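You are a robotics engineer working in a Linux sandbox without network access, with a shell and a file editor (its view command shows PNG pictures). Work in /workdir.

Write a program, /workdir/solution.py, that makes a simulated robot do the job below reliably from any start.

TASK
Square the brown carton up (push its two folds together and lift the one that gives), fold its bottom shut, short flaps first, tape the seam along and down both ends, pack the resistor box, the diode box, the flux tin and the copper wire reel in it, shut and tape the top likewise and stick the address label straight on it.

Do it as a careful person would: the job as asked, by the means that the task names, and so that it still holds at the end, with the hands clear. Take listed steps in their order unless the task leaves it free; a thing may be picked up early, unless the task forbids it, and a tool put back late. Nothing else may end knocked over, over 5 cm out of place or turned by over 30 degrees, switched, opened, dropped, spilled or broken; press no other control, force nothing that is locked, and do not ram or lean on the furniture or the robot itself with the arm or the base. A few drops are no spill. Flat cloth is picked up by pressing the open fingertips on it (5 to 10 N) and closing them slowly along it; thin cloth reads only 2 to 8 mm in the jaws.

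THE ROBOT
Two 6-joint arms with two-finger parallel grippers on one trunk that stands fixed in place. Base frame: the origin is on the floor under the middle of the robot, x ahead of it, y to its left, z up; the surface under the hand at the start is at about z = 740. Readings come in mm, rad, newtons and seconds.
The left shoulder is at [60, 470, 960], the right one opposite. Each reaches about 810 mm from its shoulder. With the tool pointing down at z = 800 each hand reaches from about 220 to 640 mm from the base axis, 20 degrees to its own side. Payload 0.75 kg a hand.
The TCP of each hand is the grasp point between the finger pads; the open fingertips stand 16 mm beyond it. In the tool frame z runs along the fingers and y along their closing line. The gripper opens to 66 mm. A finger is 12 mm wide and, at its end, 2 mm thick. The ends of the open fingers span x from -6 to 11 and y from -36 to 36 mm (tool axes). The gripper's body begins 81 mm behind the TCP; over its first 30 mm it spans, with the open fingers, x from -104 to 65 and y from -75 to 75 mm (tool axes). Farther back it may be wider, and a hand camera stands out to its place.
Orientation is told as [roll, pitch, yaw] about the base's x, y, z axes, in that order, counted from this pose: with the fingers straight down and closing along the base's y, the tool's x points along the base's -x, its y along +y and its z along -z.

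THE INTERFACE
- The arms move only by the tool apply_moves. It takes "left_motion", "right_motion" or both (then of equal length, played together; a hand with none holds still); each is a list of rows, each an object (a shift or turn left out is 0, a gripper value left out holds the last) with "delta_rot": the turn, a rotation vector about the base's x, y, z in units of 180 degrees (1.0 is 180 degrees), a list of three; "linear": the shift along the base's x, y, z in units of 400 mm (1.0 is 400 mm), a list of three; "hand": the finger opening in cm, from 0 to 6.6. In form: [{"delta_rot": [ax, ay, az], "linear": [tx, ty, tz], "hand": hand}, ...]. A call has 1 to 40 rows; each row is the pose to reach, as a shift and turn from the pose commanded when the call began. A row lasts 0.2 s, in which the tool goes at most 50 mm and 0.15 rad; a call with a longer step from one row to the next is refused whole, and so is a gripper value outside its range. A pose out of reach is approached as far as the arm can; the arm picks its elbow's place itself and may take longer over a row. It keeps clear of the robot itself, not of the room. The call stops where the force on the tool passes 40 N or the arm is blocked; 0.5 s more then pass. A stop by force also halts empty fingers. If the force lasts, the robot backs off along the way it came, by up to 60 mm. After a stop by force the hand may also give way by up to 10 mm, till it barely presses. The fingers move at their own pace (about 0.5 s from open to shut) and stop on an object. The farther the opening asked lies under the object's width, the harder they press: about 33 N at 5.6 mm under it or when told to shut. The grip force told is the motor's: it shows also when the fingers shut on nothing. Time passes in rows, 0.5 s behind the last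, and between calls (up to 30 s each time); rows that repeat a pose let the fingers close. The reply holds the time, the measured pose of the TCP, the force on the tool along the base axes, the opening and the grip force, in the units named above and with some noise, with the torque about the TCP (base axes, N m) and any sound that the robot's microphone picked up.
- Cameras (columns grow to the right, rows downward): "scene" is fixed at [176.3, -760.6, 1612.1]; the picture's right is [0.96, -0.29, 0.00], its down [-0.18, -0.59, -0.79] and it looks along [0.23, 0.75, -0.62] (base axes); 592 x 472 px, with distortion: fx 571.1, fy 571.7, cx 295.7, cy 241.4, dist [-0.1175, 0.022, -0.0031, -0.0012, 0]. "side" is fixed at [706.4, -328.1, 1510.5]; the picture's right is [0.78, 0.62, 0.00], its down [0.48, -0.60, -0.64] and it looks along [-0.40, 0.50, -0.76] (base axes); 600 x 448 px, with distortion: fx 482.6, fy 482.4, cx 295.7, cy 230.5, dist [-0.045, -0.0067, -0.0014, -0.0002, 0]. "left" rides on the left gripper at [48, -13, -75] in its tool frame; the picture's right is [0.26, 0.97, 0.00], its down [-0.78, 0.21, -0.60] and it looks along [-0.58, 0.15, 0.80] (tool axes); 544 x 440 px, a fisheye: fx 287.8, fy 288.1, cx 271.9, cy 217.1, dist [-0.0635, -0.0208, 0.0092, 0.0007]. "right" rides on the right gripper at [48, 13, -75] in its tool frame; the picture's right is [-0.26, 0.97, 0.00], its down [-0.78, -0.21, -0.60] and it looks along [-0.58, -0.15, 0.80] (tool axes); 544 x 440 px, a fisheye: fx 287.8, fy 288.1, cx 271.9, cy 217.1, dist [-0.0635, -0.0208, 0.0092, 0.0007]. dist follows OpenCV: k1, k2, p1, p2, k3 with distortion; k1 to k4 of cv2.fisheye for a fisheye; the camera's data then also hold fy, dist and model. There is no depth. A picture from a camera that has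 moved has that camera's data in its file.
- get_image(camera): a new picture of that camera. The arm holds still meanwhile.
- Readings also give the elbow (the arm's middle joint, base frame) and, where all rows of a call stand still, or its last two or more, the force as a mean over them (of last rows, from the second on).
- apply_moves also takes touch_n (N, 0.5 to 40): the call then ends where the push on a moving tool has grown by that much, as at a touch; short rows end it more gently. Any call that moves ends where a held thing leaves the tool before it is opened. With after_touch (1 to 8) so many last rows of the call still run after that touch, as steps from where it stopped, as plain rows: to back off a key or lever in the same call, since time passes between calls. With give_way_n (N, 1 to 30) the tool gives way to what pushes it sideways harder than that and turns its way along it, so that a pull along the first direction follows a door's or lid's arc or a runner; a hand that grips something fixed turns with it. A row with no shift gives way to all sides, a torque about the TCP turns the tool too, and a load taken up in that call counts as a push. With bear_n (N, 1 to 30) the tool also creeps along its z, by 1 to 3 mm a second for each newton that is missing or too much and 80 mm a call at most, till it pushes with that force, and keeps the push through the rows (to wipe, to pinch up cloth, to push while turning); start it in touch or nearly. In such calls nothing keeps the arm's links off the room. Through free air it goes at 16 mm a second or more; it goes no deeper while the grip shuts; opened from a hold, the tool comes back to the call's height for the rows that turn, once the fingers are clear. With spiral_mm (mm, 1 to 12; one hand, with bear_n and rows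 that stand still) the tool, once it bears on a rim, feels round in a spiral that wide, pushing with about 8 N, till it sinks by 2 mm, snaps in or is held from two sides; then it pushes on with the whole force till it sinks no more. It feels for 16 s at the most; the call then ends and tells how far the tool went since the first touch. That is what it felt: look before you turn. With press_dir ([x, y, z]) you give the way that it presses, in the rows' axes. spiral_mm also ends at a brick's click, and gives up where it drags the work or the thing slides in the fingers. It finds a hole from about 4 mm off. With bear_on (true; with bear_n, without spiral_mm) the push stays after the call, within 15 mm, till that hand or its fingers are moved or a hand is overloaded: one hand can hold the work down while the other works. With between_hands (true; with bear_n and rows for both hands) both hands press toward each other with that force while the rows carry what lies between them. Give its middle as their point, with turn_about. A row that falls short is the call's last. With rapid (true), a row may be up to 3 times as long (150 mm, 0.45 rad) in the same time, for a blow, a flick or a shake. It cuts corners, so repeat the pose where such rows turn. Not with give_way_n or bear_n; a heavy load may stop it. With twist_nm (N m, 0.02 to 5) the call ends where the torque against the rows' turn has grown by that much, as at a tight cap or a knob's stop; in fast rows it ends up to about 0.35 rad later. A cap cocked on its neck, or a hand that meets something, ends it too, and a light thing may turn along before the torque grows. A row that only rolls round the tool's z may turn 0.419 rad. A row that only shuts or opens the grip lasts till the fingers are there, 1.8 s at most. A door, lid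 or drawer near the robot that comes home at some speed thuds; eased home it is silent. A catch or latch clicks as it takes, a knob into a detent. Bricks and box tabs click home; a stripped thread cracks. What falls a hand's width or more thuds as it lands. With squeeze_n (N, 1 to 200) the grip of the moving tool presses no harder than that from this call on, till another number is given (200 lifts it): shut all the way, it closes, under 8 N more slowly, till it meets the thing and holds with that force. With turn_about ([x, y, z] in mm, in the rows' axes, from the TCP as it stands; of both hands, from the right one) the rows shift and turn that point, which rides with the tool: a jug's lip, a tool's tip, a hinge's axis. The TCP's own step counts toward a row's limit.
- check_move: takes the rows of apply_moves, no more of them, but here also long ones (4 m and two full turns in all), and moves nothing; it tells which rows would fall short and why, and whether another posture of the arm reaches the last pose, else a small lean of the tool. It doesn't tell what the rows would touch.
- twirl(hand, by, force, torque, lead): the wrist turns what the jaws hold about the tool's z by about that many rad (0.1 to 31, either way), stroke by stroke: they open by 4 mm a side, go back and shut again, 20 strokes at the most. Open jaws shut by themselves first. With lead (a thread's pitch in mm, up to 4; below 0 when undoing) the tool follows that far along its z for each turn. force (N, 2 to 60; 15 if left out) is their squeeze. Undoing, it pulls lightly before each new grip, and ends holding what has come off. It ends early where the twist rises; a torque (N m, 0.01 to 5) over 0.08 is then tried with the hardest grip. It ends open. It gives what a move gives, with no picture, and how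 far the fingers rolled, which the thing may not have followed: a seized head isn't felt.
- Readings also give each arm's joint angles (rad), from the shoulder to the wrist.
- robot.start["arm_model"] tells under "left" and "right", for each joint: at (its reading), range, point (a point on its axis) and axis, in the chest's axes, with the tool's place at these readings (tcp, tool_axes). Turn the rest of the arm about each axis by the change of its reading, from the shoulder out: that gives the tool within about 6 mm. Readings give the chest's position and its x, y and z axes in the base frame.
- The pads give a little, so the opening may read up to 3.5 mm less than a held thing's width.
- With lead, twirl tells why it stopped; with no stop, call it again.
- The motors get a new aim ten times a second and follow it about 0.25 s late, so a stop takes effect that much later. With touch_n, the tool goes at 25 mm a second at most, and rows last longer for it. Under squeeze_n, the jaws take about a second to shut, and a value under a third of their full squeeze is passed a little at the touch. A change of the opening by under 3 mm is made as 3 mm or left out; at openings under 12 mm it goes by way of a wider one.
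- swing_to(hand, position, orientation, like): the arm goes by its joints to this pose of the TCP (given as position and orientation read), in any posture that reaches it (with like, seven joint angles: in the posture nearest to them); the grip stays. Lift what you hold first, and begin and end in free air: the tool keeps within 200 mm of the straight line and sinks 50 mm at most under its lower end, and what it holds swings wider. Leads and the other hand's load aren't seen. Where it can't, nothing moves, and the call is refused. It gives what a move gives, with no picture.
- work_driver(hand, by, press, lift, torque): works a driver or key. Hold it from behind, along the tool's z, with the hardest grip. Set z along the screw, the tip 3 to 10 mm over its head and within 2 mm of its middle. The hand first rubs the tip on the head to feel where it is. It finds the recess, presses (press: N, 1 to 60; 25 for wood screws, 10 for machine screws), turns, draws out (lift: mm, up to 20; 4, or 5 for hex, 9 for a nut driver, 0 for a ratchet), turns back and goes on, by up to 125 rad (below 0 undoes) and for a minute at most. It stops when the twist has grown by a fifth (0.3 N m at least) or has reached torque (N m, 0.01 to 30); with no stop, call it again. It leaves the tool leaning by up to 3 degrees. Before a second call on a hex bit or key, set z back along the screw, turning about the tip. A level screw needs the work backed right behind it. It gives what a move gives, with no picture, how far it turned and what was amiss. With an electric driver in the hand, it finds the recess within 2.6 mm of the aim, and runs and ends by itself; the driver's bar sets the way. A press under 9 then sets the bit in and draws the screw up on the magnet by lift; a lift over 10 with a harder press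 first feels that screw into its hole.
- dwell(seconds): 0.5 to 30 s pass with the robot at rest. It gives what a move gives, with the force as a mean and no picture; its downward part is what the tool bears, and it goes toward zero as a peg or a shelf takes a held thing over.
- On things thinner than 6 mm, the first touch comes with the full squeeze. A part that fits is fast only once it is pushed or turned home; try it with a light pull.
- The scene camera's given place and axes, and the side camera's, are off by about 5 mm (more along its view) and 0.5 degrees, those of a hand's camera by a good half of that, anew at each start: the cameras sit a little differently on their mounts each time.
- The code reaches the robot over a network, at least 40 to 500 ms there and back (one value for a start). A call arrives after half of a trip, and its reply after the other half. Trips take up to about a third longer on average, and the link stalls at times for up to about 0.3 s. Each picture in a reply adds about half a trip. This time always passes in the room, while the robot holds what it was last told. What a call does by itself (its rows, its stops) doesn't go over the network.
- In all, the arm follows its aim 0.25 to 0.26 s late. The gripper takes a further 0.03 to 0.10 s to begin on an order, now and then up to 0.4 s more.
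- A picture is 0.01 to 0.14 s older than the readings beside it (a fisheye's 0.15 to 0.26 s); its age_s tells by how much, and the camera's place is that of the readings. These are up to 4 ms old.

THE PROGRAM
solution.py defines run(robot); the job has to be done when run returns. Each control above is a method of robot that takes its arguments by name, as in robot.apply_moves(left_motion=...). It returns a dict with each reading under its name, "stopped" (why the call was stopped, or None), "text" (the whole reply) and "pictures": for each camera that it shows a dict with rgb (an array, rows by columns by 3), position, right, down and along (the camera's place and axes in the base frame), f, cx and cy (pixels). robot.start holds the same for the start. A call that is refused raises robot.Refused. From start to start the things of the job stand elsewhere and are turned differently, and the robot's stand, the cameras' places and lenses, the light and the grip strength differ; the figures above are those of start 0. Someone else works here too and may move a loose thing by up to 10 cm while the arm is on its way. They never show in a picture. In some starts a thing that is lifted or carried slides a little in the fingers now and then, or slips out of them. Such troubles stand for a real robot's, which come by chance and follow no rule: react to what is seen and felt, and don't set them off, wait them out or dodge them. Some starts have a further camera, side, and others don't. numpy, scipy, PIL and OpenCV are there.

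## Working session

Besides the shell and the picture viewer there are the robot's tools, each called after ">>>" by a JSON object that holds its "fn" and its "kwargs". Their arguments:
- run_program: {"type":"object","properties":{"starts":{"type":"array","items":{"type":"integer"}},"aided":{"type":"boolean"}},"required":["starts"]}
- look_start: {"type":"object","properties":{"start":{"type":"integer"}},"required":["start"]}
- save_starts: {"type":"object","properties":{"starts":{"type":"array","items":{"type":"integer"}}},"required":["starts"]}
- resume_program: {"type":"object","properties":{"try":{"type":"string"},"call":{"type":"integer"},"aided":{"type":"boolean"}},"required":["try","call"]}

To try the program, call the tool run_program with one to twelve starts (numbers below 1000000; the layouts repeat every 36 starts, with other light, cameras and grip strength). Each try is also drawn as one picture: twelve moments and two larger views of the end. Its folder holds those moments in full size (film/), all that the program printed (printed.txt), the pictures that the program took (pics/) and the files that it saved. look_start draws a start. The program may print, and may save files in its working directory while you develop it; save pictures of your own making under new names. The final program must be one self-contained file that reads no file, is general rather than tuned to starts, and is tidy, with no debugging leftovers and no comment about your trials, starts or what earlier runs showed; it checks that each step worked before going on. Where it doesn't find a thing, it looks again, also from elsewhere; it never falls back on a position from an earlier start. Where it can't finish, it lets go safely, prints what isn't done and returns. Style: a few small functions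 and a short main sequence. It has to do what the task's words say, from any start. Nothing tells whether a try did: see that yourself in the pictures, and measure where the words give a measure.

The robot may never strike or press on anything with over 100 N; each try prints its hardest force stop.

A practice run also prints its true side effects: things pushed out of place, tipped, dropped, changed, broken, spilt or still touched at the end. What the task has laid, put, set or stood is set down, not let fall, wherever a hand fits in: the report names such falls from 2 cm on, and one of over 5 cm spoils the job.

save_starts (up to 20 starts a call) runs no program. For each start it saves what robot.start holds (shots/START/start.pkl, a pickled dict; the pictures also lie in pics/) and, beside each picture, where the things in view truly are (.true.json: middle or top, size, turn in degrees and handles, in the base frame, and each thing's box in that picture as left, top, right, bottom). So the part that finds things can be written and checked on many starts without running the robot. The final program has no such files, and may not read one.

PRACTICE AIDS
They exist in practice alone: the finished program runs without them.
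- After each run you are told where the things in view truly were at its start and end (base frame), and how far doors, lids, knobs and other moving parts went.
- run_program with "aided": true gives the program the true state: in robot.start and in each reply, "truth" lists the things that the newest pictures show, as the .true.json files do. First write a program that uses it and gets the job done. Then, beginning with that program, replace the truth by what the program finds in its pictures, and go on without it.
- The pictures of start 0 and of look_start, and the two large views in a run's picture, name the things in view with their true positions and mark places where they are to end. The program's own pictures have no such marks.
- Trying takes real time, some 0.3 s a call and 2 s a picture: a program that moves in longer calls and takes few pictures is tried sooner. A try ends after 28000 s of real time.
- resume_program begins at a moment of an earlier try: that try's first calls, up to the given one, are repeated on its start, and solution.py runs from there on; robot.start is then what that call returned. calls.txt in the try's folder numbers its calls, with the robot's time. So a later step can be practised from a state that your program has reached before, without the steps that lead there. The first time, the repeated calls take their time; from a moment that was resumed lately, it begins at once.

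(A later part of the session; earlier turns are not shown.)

>>> {"fn": "run_program", "kwargs": {"starts": [0,1,17,25,31,4], "aided": true}}

```text
start 0: the program ran to its end; ended at 544 s after 325 calls; force stops 0; side effects: pc carton left is still touched; picture: runs/088_start0/film.png
truly, at the start (base frame, mm): resistor box middle [322.0, 143.0, 755.0], turned 92.0 degrees; brown carton inside top [443.0, 332.0, 818.0], turned -81.0 degrees; diode box middle [362.0, 37.0, 754.0], turned -105.0 degrees; flux tin middle [406.0, -71.0, 753.0], turned -173.0 degrees; copper wire reel middle [324.0, -79.0, 756.0], turned 95.0 degrees; address label middle [490.0, -16.0, 815.0], turned -94.0 degrees; brown carton left bottom flap middle [398.0, 360.0, 748.0], turned to 0.0 degrees (shut 90.0, open 0.0); brown carton front bottom flap middle [400.0, 325.0, 742.0], turned to 0.0 degrees (shut 90.0, open 0.0); brown carton left wall middle [482.0, 373.0, 748.0], turned to 2.0 degrees (shut 90.0, open 0.0); red tape gun middle [452.0, 548.0, 769.0], turned 3.0 degrees; black banana plug middle [329.0, -192.0, 746.0], turned 90.0 degrees; label feeder middle [516.0, -18.0, 777.0], turned -94.0 degrees; blue banana plug middle [391.0, -189.0, 746.0], turned 90.0 degrees; green banana plug middle [298.0, -225.0, 746.0], turned 90.0 degrees; red banana plug middle [360.0, -227.0, 746.0], turned 90.0 degrees; brown carton back bottom flap middle [422.0, 177.0, 751.0], turned to 0.0 degrees (shut 90.0, open 0.0)
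truly, at the end (base frame, mm): resistor box middle [374.0, -34.0, 785.0], turned 94.0 degrees; brown carton inside top [325.0, 313.0, 818.0], turned -89.0 degrees; diode box middle [356.0, 19.0, 754.0], turned 156.0 degrees; flux tin middle [405.0, -97.0, 753.0], turned 180.0 degrees; copper wire reel middle [334.0, -96.0, 756.0], turned 137.0 degrees; address label middle [490.0, -16.0, 815.0], turned -94.0 degrees; brown carton right wall middle [375.0, 129.0, 744.0], turned to 2.0 degrees (shut 90.0, open 0.0); brown carton back wall middle [374.0, 165.0, 751.0], turned to 178.0 degrees (shut 90.0, open 0.0); brown carton left wall middle [369.0, 350.0, 748.0], turned to 2.0 degrees (shut 90.0, open 0.0); brown carton right bottom flap middle [290.0, 127.0, 744.0], turned to 0.0 degrees (shut 90.0, open 0.0); brown carton right top flap middle [460.0, 132.0, 744.0], turned to 0.0 degrees (shut 90.0, open 0.0); brown carton back bottom flap middle [285.0, 162.0, 751.0], turned to 0.0 degrees (shut 90.0, open 0.0); brown carton left top flap middle [454.0, 352.0, 748.0], turned to 0.0 degrees (shut 90.0, open 0.0); brown carton left bottom flap middle [284.0, 347.0, 748.0], turned to 0.0 degrees (shut 90.0, open 0.0); brown carton back top flap middle [463.0, 167.0, 751.0], turned to 0.0 degrees (shut 90.0, open 0.0); brown carton front top flap middle [459.0, 317.0, 742.0], turned to 0.1 degrees (shut 90.0, open 0.0)
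truly, parts that move: brown carton left bottom flap turns from 90 (shut) to 0 (open) degrees: 0 at the start, 0 to 0 on the way, 0 at the end; brown carton front bottom flap turns from 90 (shut) to 0 (open) degrees: 0 at the start, 0 to 0.1 on the way, 0.1 at the end; brown carton left wall turns from 90 (shut) to 0 (open) degrees: 2 at the start, 2 to 2 on the way, 2 at the end; brown carton back bottom flap turns from 90 (shut) to 0 (open) degrees: 0 at the start, 0 to 0 on the way, 0 at the end; brown carton right bottom flap turns from 90 (shut) to 0 (open) degrees: -0 at the start, -0 to -0 on the way, 0 at the end; brown carton right wall turns from 90 (shut) to 0 (open) degrees: 2 at the start, 2 to 2 on the way, 2 at the end; brown carton back wall turns from 90 (shut) to 0 (open) degrees: 178 at the start, 178 to 178 on the way, 178 at the end; brown carton back top flap turns from 90 (shut) to 0 (open) degrees: 0 at the start, 0 to 0 on the way, 0 at the end
182 move the resistor box out of the way: it is not where it was put
242 square the carton up: a finger has slipped off its fold
284 square the carton up: a finger has slipped off its fold
325 square the carton up: a finger has slipped off its fold
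325 Not done: QUIT stage 2

start 1: the program ran to its end; ended at 1659 s after 756 calls; force stops 0; side effects: none; picture: runs/088_start1/film.png
truly, at the start (base frame, mm): resistor box middle [595.0, 183.0, 755.0], turned -86.0 degrees; brown carton inside top [376.0, 333.0, 818.0], turned -88.0 degrees; diode box middle [393.0, -93.0, 754.0], turned -174.0 degrees; flux tin middle [307.0, 23.0, 753.0], turned -7.0 degrees; copper wire reel middle [471.0, 22.0, 756.0], turned -63.0 degrees; address label middle [575.0, -29.0, 815.0], turned -92.0 degrees; brown carton left bottom flap middle [335.0, 367.0, 748.0], turned to 0.0 degrees (shut 90.0, open 0.0); brown carton front bottom flap middle [332.0, 332.0, 742.0], turned to 0.0 degrees (shut 90.0, open 0.0); brown carton left wall middle [420.0, 370.0, 748.0], turned to 2.0 degrees (shut 90.0, open 0.0); wiring chart middle [687.0, -390.0, 894.0], turned -90.0 degrees; brown carton left top flap middle [505.0, 372.0, 748.0], turned to 0.0 degrees (shut 90.0, open 0.0); brown carton front top flap middle [510.0, 337.0, 742.0], turned to 0.0 degrees (shut 90.0, open 0.0); brown carton back bottom flap middle [336.0, 182.0, 751.0], turned to 0.0 degrees (shut 90.0, open 0.0); brown carton back wall middle [425.0, 185.0, 751.0], turned to 178.0 degrees (shut 90.0, open 0.0); red tape gun middle [498.0, 543.0, 769.0], turned -2.0 degrees; brown carton right bottom flap middle [341.0, 147.0, 744.0], turned to -0.0 degrees (shut 90.0, open 0.0)
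truly, at the end (base frame, mm): brown carton middle [427.0, 134.0, 792.0], turned -149.0 degrees; resistor box middle [377.0, 155.0, 761.0], turned -58.0 degrees; flux tin middle [331.0, 217.0, 760.0], turned 109.0 degrees; address label middle [403.0, 172.0, 845.0], turned -58.0 degrees; black banana plug middle [329.0, -192.0, 746.0], turned 90.0 degrees; green banana plug middle [298.0, -225.0, 746.0], turned 90.0 degrees; red banana plug middle [360.0, -227.0, 746.0], turned 90.0 degrees; blue banana plug middle [391.0, -189.0, 746.0], turned 90.0 degrees; yellow banana plug middle [422.0, -223.0, 746.0], turned 90.0 degrees; brown carton back top flap middle [362.0, 229.0, 843.0], turned to 90.3 degrees (shut 90.0, open 0.0); brown carton back wall middle [342.0, 262.0, 792.0], turned to 92.5 degrees (shut 90.0, open 0.0); brown carton left top flap middle [449.0, 235.0, 834.0], turned to 98.4 degrees (shut 90.0, open 0.0); brown carton front top flap middle [408.0, 166.0, 843.0], turned to 90.6 degrees (shut 90.0, open 0.0); brown carton right top flap middle [321.0, 160.0, 833.0], turned to 99.9 degrees (shut 90.0, open 0.0); brown carton left wall middle [480.0, 256.0, 792.0], turned to 87.5 degrees (shut 90.0, open 0.0); brown carton right wall middle [289.0, 139.0, 792.0], turned to 87.5 degrees (shut 90.0, open 0.0)
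truly, parts that move: brown carton left bottom flap turns from 90 (shut) to 0 (open) degrees: 0 at the start, 0 to 168.5 on the way, 89.7 at the end; brown carton front bottom flap turns from 90 (shut) to 0 (open) degrees: 0 at the start, -1.5 to 90.6 on the way, 90 at the end; brown carton left wall turns from 90 (shut) to 0 (open) degrees: 2 at the start, 2 to 135 on the way, 87.5 at the end; brown carton left top flap turns from 90 (shut) to 0 (open) degrees: 0 at the start, -6.8 to 164.3 on the way, 98.4 at the end; brown carton front top flap turns from 90 (shut) to 0 (open) degrees: 0 at the start, -95.7 to 90.6 on the way, 90.6 at the end; brown carton back bottom flap turns from 90 (shut) to 0 (open) degrees: 0 at the start, -7.3 to 90.5 on the way, 90 at the end; brown carton back wall turns from 90 (shut) to 0 (open) degrees: 178 at the start, 45 to 178 on the way, 92.5 at the end; brown carton right bottom flap turns from 90 (shut) to 0 (open) degrees: -0 at the start, -0.1 to 170.2 on the way, 89.7 at the end
141 square the carton up: neither fold gives
146 while letting go: stopped in row 11 (right hand): the held thing left the tool; the commanded pose is now the measured one
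348 rips [3, 1, 2, 6, 2]
700 rips [2, 1, 1, 1, 5, 2, 1]
756 DONE t1658

start 17: the program ran to its end; ended at 313 s after 176 calls; force stops 0; side effects: none; picture: runs/088_start17/film.png
truly, at the start (base frame, mm): resistor box middle [407.0, 38.0, 755.0], turned -97.0 degrees; brown carton inside top [458.0, 343.0, 818.0], turned -87.0 degrees; diode box middle [493.0, 31.0, 754.0], turned 30.0 degrees; flux tin middle [467.0, -61.0, 753.0], turned -115.0 degrees; copper wire reel middle [352.0, -98.0, 756.0], turned -175.0 degrees; address label middle [610.0, -43.0, 815.0], turned -72.0 degrees; brown carton left bottom flap middle [417.0, 376.0, 748.0], turned to 0.0 degrees (shut 90.0, open 0.0); brown carton left wall middle [501.0, 380.0, 748.0], turned to 2.0 degrees (shut 90.0, open 0.0); brown carton front bottom flap middle [414.0, 341.0, 742.0], turned to 0.0 degrees (shut 90.0, open 0.0); brown carton left top flap middle [586.0, 383.0, 748.0], turned to 0.0 degrees (shut 90.0, open 0.0); red tape gun middle [485.0, 555.0, 769.0], turned 0.0 degrees; brown carton front top flap middle [592.0, 349.0, 742.0], turned to 0.0 degrees (shut 90.0, open 0.0); brown carton back bottom flap middle [421.0, 191.0, 751.0], turned to 0.0 degrees (shut 90.0, open 0.0); brown carton back wall middle [510.0, 195.0, 751.0], turned to 178.0 degrees (shut 90.0, open 0.0); brown carton right wall middle [511.0, 159.0, 744.0], turned to 2.0 degrees (shut 90.0, open 0.0); brown carton back top flap middle [598.0, 199.0, 751.0], turned to 0.0 degrees (shut 90.0, open 0.0)
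truly, at the end (base frame, mm): resistor box middle [391.0, -30.0, 755.0], turned -60.0 degrees; brown carton inside top [459.0, 343.0, 818.0], turned -88.0 degrees; diode box middle [494.0, 30.0, 754.0], turned 30.0 degrees; flux tin middle [467.0, -61.0, 753.0], turned -115.0 degrees; copper wire reel middle [352.0, -98.0, 756.0], turned -175.0 degrees; address label middle [610.0, -43.0, 815.0], turned -72.0 degrees; brown carton right bottom flap middle [426.0, 157.0, 744.0], turned to -0.0 degrees (shut 90.0, open 0.0); brown carton right wall middle [511.0, 160.0, 744.0], turned to 2.0 degrees (shut 90.0, open 0.0); label feeder middle [634.0, -35.0, 777.0], turned -72.0 degrees; brown carton back bottom flap middle [421.0, 192.0, 751.0], turned to -0.0 degrees (shut 90.0, open 0.0); brown carton back wall middle [509.0, 195.0, 751.0], turned to 178.0 degrees (shut 90.0, open 0.0); brown carton right top flap middle [596.0, 164.0, 744.0], turned to -0.0 degrees (shut 90.0, open 0.0); brown carton back top flap middle [598.0, 199.0, 751.0], turned to 0.0 degrees (shut 90.0, open 0.0); blue banana plug middle [441.0, -189.0, 746.0], turned 90.0 degrees; black banana plug middle [379.0, -192.0, 746.0], turned 90.0 degrees; yellow banana plug middle [472.0, -223.0, 746.0], turned 90.0 degrees
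truly, parts that move: brown carton left bottom flap turns from 90 (shut) to 0 (open) degrees: 0 at the start, 0 to 0 on the way, 0 at the end; brown carton left wall turns from 90 (shut) to 0 (open) degrees: 2 at the start, 2 to 2 on the way, 2 at the end; brown carton front bottom flap turns from 90 (shut) to 0 (open) degrees: 0 at the start, 0 to 0 on the way, 0 at the end; brown carton left top flap turns from 90 (shut) to 0 (open) degrees: 0 at the start, 0 to 0 on the way, 0 at the end; brown carton front top flap turns from 90 (shut) to 0 (open) degrees: 0 at the start, 0 to 0 on the way, 0 at the end; brown carton back bottom flap turns from 90 (shut) to 0 (open) degrees: 0 at the start, 0 to 0 on the way, -0 at the end; brown carton back wall turns from 90 (shut) to 0 (open) degrees: 178 at the start, 178 to 178 on the way, 178 at the end; brown carton right wall turns from 90 (shut) to 0 (open) degrees: 2 at the start, 2 to 2 on the way, 2 at the end
127 move the diode box out of the way: a pose was out of reach
150 move the diode box out of the way: a pose was out of reach
170 move the diode box out of the way: a pose was out of reach
176 Not done: move the diode box out of the way stage 1

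start 25: the program ran to its end; ended at 512 s after 276 calls; force stops 0; side effects: none; picture: runs/088_start25/film.png
truly, at the start (base frame, mm): resistor box middle [315.0, 19.0, 755.0], turned -76.0 degrees; brown carton inside top [373.0, 317.0, 818.0], turned -59.0 degrees; diode box middle [421.0, 21.0, 754.0], turned 30.0 degrees; flux tin middle [412.0, -70.0, 753.0], turned -144.0 degrees; copper wire reel middle [297.0, -85.0, 756.0], turned 110.0 degrees; address label middle [561.0, 2.0, 815.0], turned -98.0 degrees; brown carton left wall middle [393.0, 371.0, 748.0], turned to 2.0 degrees (shut 90.0, open 0.0); brown carton left top flap middle [465.0, 415.0, 748.0], turned to 0.0 degrees (shut 90.0, open 0.0); red tape gun middle [462.0, 549.0, 769.0], turned -3.0 degrees; brown carton left bottom flap middle [320.0, 326.0, 748.0], turned to 0.0 degrees (shut 90.0, open 0.0); brown carton front top flap middle [487.0, 387.0, 742.0], turned to 0.0 degrees (shut 90.0, open 0.0); brown carton back bottom flap middle [413.0, 166.0, 751.0], turned to 0.0 degrees (shut 90.0, open 0.0); brown carton right bottom flap middle [435.0, 138.0, 744.0], turned to -0.0 degrees (shut 90.0, open 0.0); black banana plug middle [329.0, -192.0, 746.0], turned 90.0 degrees; brown carton front bottom flap middle [335.0, 294.0, 742.0], turned to 0.0 degrees (shut 90.0, open 0.0); blue banana plug middle [391.0, -189.0, 746.0], turned 90.0 degrees
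truly, at the end (base frame, mm): resistor box middle [341.0, -25.0, 755.0], turned -57.0 degrees; brown carton inside top [325.0, 338.0, 818.0], turned -89.0 degrees; diode box middle [463.0, -25.0, 754.0], turned -64.0 degrees; flux tin middle [412.0, -70.0, 753.0], turned -144.0 degrees; copper wire reel middle [297.0, -85.0, 756.0], turned 110.0 degrees; address label middle [562.0, 2.0, 815.0], turned -98.0 degrees; brown carton right wall middle [371.0, 153.0, 744.0], turned to 2.0 degrees (shut 90.0, open 0.0); red tape gun middle [462.0, 549.0, 769.0], turned -3.0 degrees; brown carton back wall middle [371.0, 188.0, 751.0], turned to 178.0 degrees (shut 90.0, open 0.0); brown carton right bottom flap middle [286.0, 152.0, 745.0], turned to 0.3 degrees (shut 90.0, open 0.0); brown carton left wall middle [369.0, 373.0, 748.0], turned to 2.0 degrees (shut 90.0, open 0.0); brown carton back top flap middle [460.0, 189.0, 751.0], turned to -0.1 degrees (shut 90.0, open 0.0); brown carton back bottom flap middle [282.0, 187.0, 751.0], turned to 0.0 degrees (shut 90.0, open 0.0); brown carton left top flap middle [454.0, 374.0, 748.0], turned to -0.1 degrees (shut 90.0, open 0.0); brown carton left bottom flap middle [284.0, 372.0, 748.0], turned to 0.2 degrees (shut 90.0, open 0.0); brown carton front top flap middle [458.0, 339.0, 742.0], turned to 0.5 degrees (shut 90.0, open 0.0)
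truly, parts that move: brown carton left wall turns from 90 (shut) to 0 (open) degrees: 2 at the start, 2 to 2.5 on the way, 2 at the end; brown carton left top flap turns from 90 (shut) to 0 (open) degrees: 0 at the start, -0.6 to 0 on the way, -0.1 at the end; brown carton left bottom flap turns from 90 (shut) to 0 (open) degrees: 0 at the start, 0 to 0.2 on the way, 0.2 at the end; brown carton front top flap turns from 90 (shut) to 0 (open) degrees: 0 at the start, 0 to 1.1 on the way, 0.5 at the end; brown carton back bottom flap turns from 90 (shut) to 0 (open) degrees: 0 at the start, 0 to 0.3 on the way, 0 at the end; brown carton right bottom flap turns from 90 (shut) to 0 (open) degrees: -0 at the start, -0 to 0.3 on the way, 0.3 at the end; brown carton front bottom flap turns from 90 (shut) to 0 (open) degrees: 0 at the start, -0.1 to 0.2 on the way, 0.1 at the end; brown carton right wall turns from 90 (shut) to 0 (open) degrees: 2 at the start, 2 to 2.5 on the way, 2 at the end
174 square the carton up: stopped in row 3 (right hand): the arm was blocked (hand on something outside); the commanded pose is now the measured one
220 square the carton up: stopped in row 5 (right hand): the arm was blocked (hand on something outside); the commanded pose is now the measured one
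266 square the carton up: neither fold gives
276 Not done: square the carton up stage 2

start 31: the program ran to its end; ended at 530 s after 320 calls; force stops 0; side effects: pc carton is still touched; pc carton right is still touched; pc carton left is still touched; picture: runs/088_start31/film.png
truly, at the start (base frame, mm): resistor box middle [322.0, 62.0, 755.0], turned 128.0 degrees; brown carton inside top [340.0, 382.0, 818.0], turned -100.0 degrees; diode box middle [412.0, 45.0, 754.0], turned -89.0 degrees; flux tin middle [540.0, 206.0, 753.0], turned -61.0 degrees; copper wire reel middle [398.0, -35.0, 756.0], turned 98.0 degrees; address label middle [521.0, 40.0, 815.0], turned -92.0 degrees; brown carton right wall middle [353.0, 192.0, 744.0], turned to 2.0 degrees (shut 90.0, open 0.0); brown carton right bottom flap middle [270.0, 206.0, 744.0], turned to -0.0 degrees (shut 90.0, open 0.0); brown carton back wall middle [359.0, 226.0, 751.0], turned to 178.0 degrees (shut 90.0, open 0.0); brown carton back bottom flap middle [272.0, 241.0, 751.0], turned to 0.0 degrees (shut 90.0, open 0.0); black banana plug middle [329.0, -142.0, 746.0], turned 90.0 degrees; brown carton left bottom flap middle [306.0, 423.0, 748.0], turned to 0.0 degrees (shut 90.0, open 0.0); blue banana plug middle [391.0, -139.0, 746.0], turned 90.0 degrees; brown carton left wall middle [390.0, 409.0, 748.0], turned to 2.0 degrees (shut 90.0, open 0.0); green banana plug middle [298.0, -175.0, 746.0], turned 90.0 degrees; brown carton front bottom flap middle [297.0, 389.0, 742.0], turned to 0.0 degrees (shut 90.0, open 0.0)
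truly, at the end (base frame, mm): resistor box middle [315.0, -34.0, 755.0], turned 90.0 degrees; brown carton inside top [328.0, 343.0, 820.0], turned -91.0 degrees; diode box middle [459.0, 25.0, 754.0], turned -2.0 degrees; flux tin middle [469.0, -56.0, 753.0], turned -17.0 degrees; copper wire reel middle [398.0, -35.0, 756.0], turned 98.0 degrees; address label middle [521.0, 40.0, 815.0], turned -92.0 degrees; brown carton right wall middle [370.0, 157.0, 744.0], turned to 2.0 degrees (shut 90.0, open 0.0); brown carton left wall middle [373.0, 378.0, 750.0], turned to 2.0 degrees (shut 90.0, open 0.0); brown carton back wall middle [370.0, 193.0, 751.0], turned to 178.0 degrees (shut 90.0, open 0.0); brown carton right bottom flap middle [285.0, 159.0, 744.0], turned to -0.0 degrees (shut 90.0, open 0.0); brown carton right top flap middle [454.0, 156.0, 744.0], turned to 0.0 degrees (shut 90.0, open 0.0); brown carton left bottom flap middle [288.0, 379.0, 750.0], turned to 0.2 degrees (shut 90.0, open 0.0); brown carton left top flap middle [457.0, 377.0, 749.0], turned to 0.2 degrees (shut 90.0, open 0.0); brown carton back bottom flap middle [281.0, 194.0, 751.0], turned to 0.5 degrees (shut 90.0, open 0.0); brown carton back top flap middle [459.0, 191.0, 750.0], turned to 0.4 degrees (shut 90.0, open 0.0); brown carton front bottom flap middle [283.0, 344.0, 743.0], turned to 0.1 degrees (shut 90.0, open 0.0)
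truly, parts that move: brown carton right wall turns from 90 (shut) to 0 (open) degrees: 2 at the start, 2 to 2.2 on the way, 2 at the end; brown carton right bottom flap turns from 90 (shut) to 0 (open) degrees: -0 at the start, -0.3 to 0.1 on the way, -0 at the end; brown carton back wall turns from 90 (shut) to 0 (open) degrees: 178 at the start, 177.8 to 178 on the way, 178 at the end; brown carton back bottom flap turns from 90 (shut) to 0 (open) degrees: 0 at the start, 0 to 0.5 on the way, 0.5 at the end; brown carton left bottom flap turns from 90 (shut) to 0 (open) degrees: 0 at the start, 0 to 0.3 on the way, 0.2 at the end; brown carton left wall turns from 90 (shut) to 0 (open) degrees: 2 at the start, 2 to 2.2 on the way, 2 at the end; brown carton front bottom flap turns from 90 (shut) to 0 (open) degrees: 0 at the start, -0.1 to 0.1 on the way, 0.1 at the end; brown carton back top flap turns from 90 (shut) to 0 (open) degrees: 0 at the start, 0 to 0.5 on the way, 0.4 at the end
152 move the flux tin out of the way: it is not in the fingers
222 square the carton up: stopped in row 4 (right hand): the arm was blocked (hand on something outside); the commanded pose is now the measured one
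270 square the carton up: stopped in row 1 (right hand): the arm was blocked (hand on something outside); the commanded pose is now the measured one
320 square the carton up: stopped in row 4 (right hand): the arm was blocked (hand on something outside); the commanded pose is now the measured one
320 Not done: QUIT stage 2

start 4: the program ran to its end; ended at 443 s after 261 calls; force stops 0; side effects: pc carton is still touched; pc carton left is still touched; picture: runs/088_start4/film.png
truly, at the start (base frame, mm): resistor box middle [323.0, 25.0, 755.0], turned 44.0 degrees; brown carton inside top [478.0, 351.0, 818.0], turned -113.0 degrees; diode box middle [432.0, 20.0, 754.0], turned -8.0 degrees; flux tin middle [405.0, -77.0, 753.0], turned 132.0 degrees; copper wire reel middle [312.0, -112.0, 756.0], turned -17.0 degrees; address label middle [579.0, -29.0, 815.0], turned -86.0 degrees; brown carton back bottom flap middle [378.0, 230.0, 751.0], turned to 0.0 degrees (shut 90.0, open 0.0); brown carton front bottom flap middle [437.0, 368.0, 742.0], turned to 0.0 degrees (shut 90.0, open 0.0); brown carton right bottom flap middle [368.0, 197.0, 744.0], turned to -0.0 degrees (shut 90.0, open 0.0); brown carton left bottom flap middle [454.0, 399.0, 748.0], turned to 0.0 degrees (shut 90.0, open 0.0); brown carton back wall middle [460.0, 196.0, 751.0], turned to 178.0 degrees (shut 90.0, open 0.0); black banana plug middle [329.0, -192.0, 746.0], turned 90.0 degrees; brown carton right wall middle [446.0, 163.0, 744.0], turned to 2.0 degrees (shut 90.0, open 0.0); blue banana plug middle [391.0, -189.0, 746.0], turned 90.0 degrees; brown carton left wall middle [533.0, 366.0, 748.0], turned to 2.0 degrees (shut 90.0, open 0.0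); green banana plug middle [298.0, -225.0, 746.0], turned 90.0 degrees
truly, at the end (base frame, mm): resistor box middle [333.0, -30.0, 755.0], turned -90.0 degrees; brown carton inside top [331.0, 332.0, 952.0], turned -90.0 degrees; diode box middle [432.0, 20.0, 754.0], turned -8.0 degrees; flux tin middle [405.0, -77.0, 753.0], turned 132.0 degrees; copper wire reel middle [312.0, -112.0, 756.0], turned -17.0 degrees; address label middle [579.0, -29.0, 815.0], turned -86.0 degrees; brown carton left wall middle [376.0, 401.0, 921.0], turned to 4.1 degrees (shut 90.0, open 0.0); brown carton left top flap middle [461.0, 401.0, 921.0], turned to -0.0 degrees (shut 90.0, open 0.0); brown carton left bottom flap middle [291.0, 401.0, 921.0], turned to -0.1 degrees (shut 90.0, open 0.0); brown carton front top flap middle [465.0, 379.0, 892.0], turned to 0.3 degrees (shut 90.0, open 0.0); brown carton front bottom flap middle [287.0, 379.0, 892.0], turned to 0.3 degrees (shut 90.0, open 0.0); brown carton back wall middle [376.0, 252.0, 812.0], turned to 175.9 degrees (shut 90.0, open 0.0); brown carton right bottom flap middle [291.0, 229.0, 783.0], turned to -0.1 degrees (shut 90.0, open 0.0); red tape gun middle [449.0, 548.0, 769.0], turned -1.0 degrees; brown carton back bottom flap middle [287.0, 252.0, 812.0], turned to 0.2 degrees (shut 90.0, open 0.0); brown carton back top flap middle [465.0, 252.0, 812.0], turned to 0.2 degrees (shut 90.0, open 0.0)
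truly, parts that move: brown carton back bottom flap turns from 90 (shut) to 0 (open) degrees: 0 at the start, 0 to 0.2 on the way, 0.2 at the end; brown carton front bottom flap turns from 90 (shut) to 0 (open) degrees: 0 at the start, 0 to 0.4 on the way, 0.3 at the end; brown carton right bottom flap turns from 90 (shut) to 0 (open) degrees: -0 at the start, -0.1 to 0.1 on the way, -0.1 at the end; brown carton left bottom flap turns from 90 (shut) to 0 (open) degrees: 0 at the start, -0.1 to 0 on the way, -0.1 at the end; brown carton back wall turns from 90 (shut) to 0 (open) degrees: 178 at the start, 175.9 to 178 on the way, 175.9 at the end; brown carton right wall turns from 90 (shut) to 0 (open) degrees: 2 at the start, 2 to 4.1 on the way, 4.1 at the end; brown carton left wall turns from 90 (shut) to 0 (open) degrees: 2 at the start, 2 to 4.1 on the way, 4.1 at the end; brown carton right top flap turns from 90 (shut) to 0 (open) degrees: -0 at the start, -0 to 0.4 on the way, 0.2 at the end
156 square the carton up: stopped in row 5 (right hand): the arm was blocked (hand on something outside); the commanded pose is now the measured one
205 square the carton up: stopped in row 5 (right hand): the arm was blocked (hand on something outside); the commanded pose is now the measured one
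251 square the carton up: stopped in row 5 (right hand): the arm was blocked (hand on something outside); the commanded pose is now the measured one
261 Not done: square the carton up stage 2
```

```bash
cd /workdir && wc -l src/*.py && ls
```

```text
  149 src/dev.py
   75 src/dry.py
  409 src/p1_core.py
  102 src/p2_camera.py
   67 src/p3_find.py
   10 src/p3b_fit.py
   76 src/p3c_look.py
  764 src/p4_steps.py
   19 src/p5_main.py
   13 src/x1.py
    8 src/x2.py
 1692 total
an1.py
an10.py
an2.py
an3.py
an4.py
an5.py
an6.py
an7.py
an8.py
an9.py
ba1.pkl
ba13.pkl
ba6.pkl
bb1.pkl
bb13.pkl
bb6.pkl
both.sh
cal6.pkl
calib.py
cam.py
chk.py
d.sh
e1.py
e10.py
e11.py
e12.py
e13.py
e14.py
e15.py
e16.py
e17.py
e18.py
e19.py
e2.py
e20.py
e21.py
e22.py
e23.py
e24.py
e25.py
e26.py
e27.py
e28.py
e29.py
e3.py
e30.py
e31.py
e32.py
e33.py
e34.py
e4.py
e5.py
e6.py
e7.py
e8.py
e9.py
geo.py
lab.py
last.py
lay.py
mk.py
mk.sh
mont.py
off.py
pics
runs
shots
solution.py
src
start0
t1.py
t2.py
t3.py
t4.py
t5.py
t6.py
t7.py
t8.py
t9.py
tr.py
up.py
v
work.py
```

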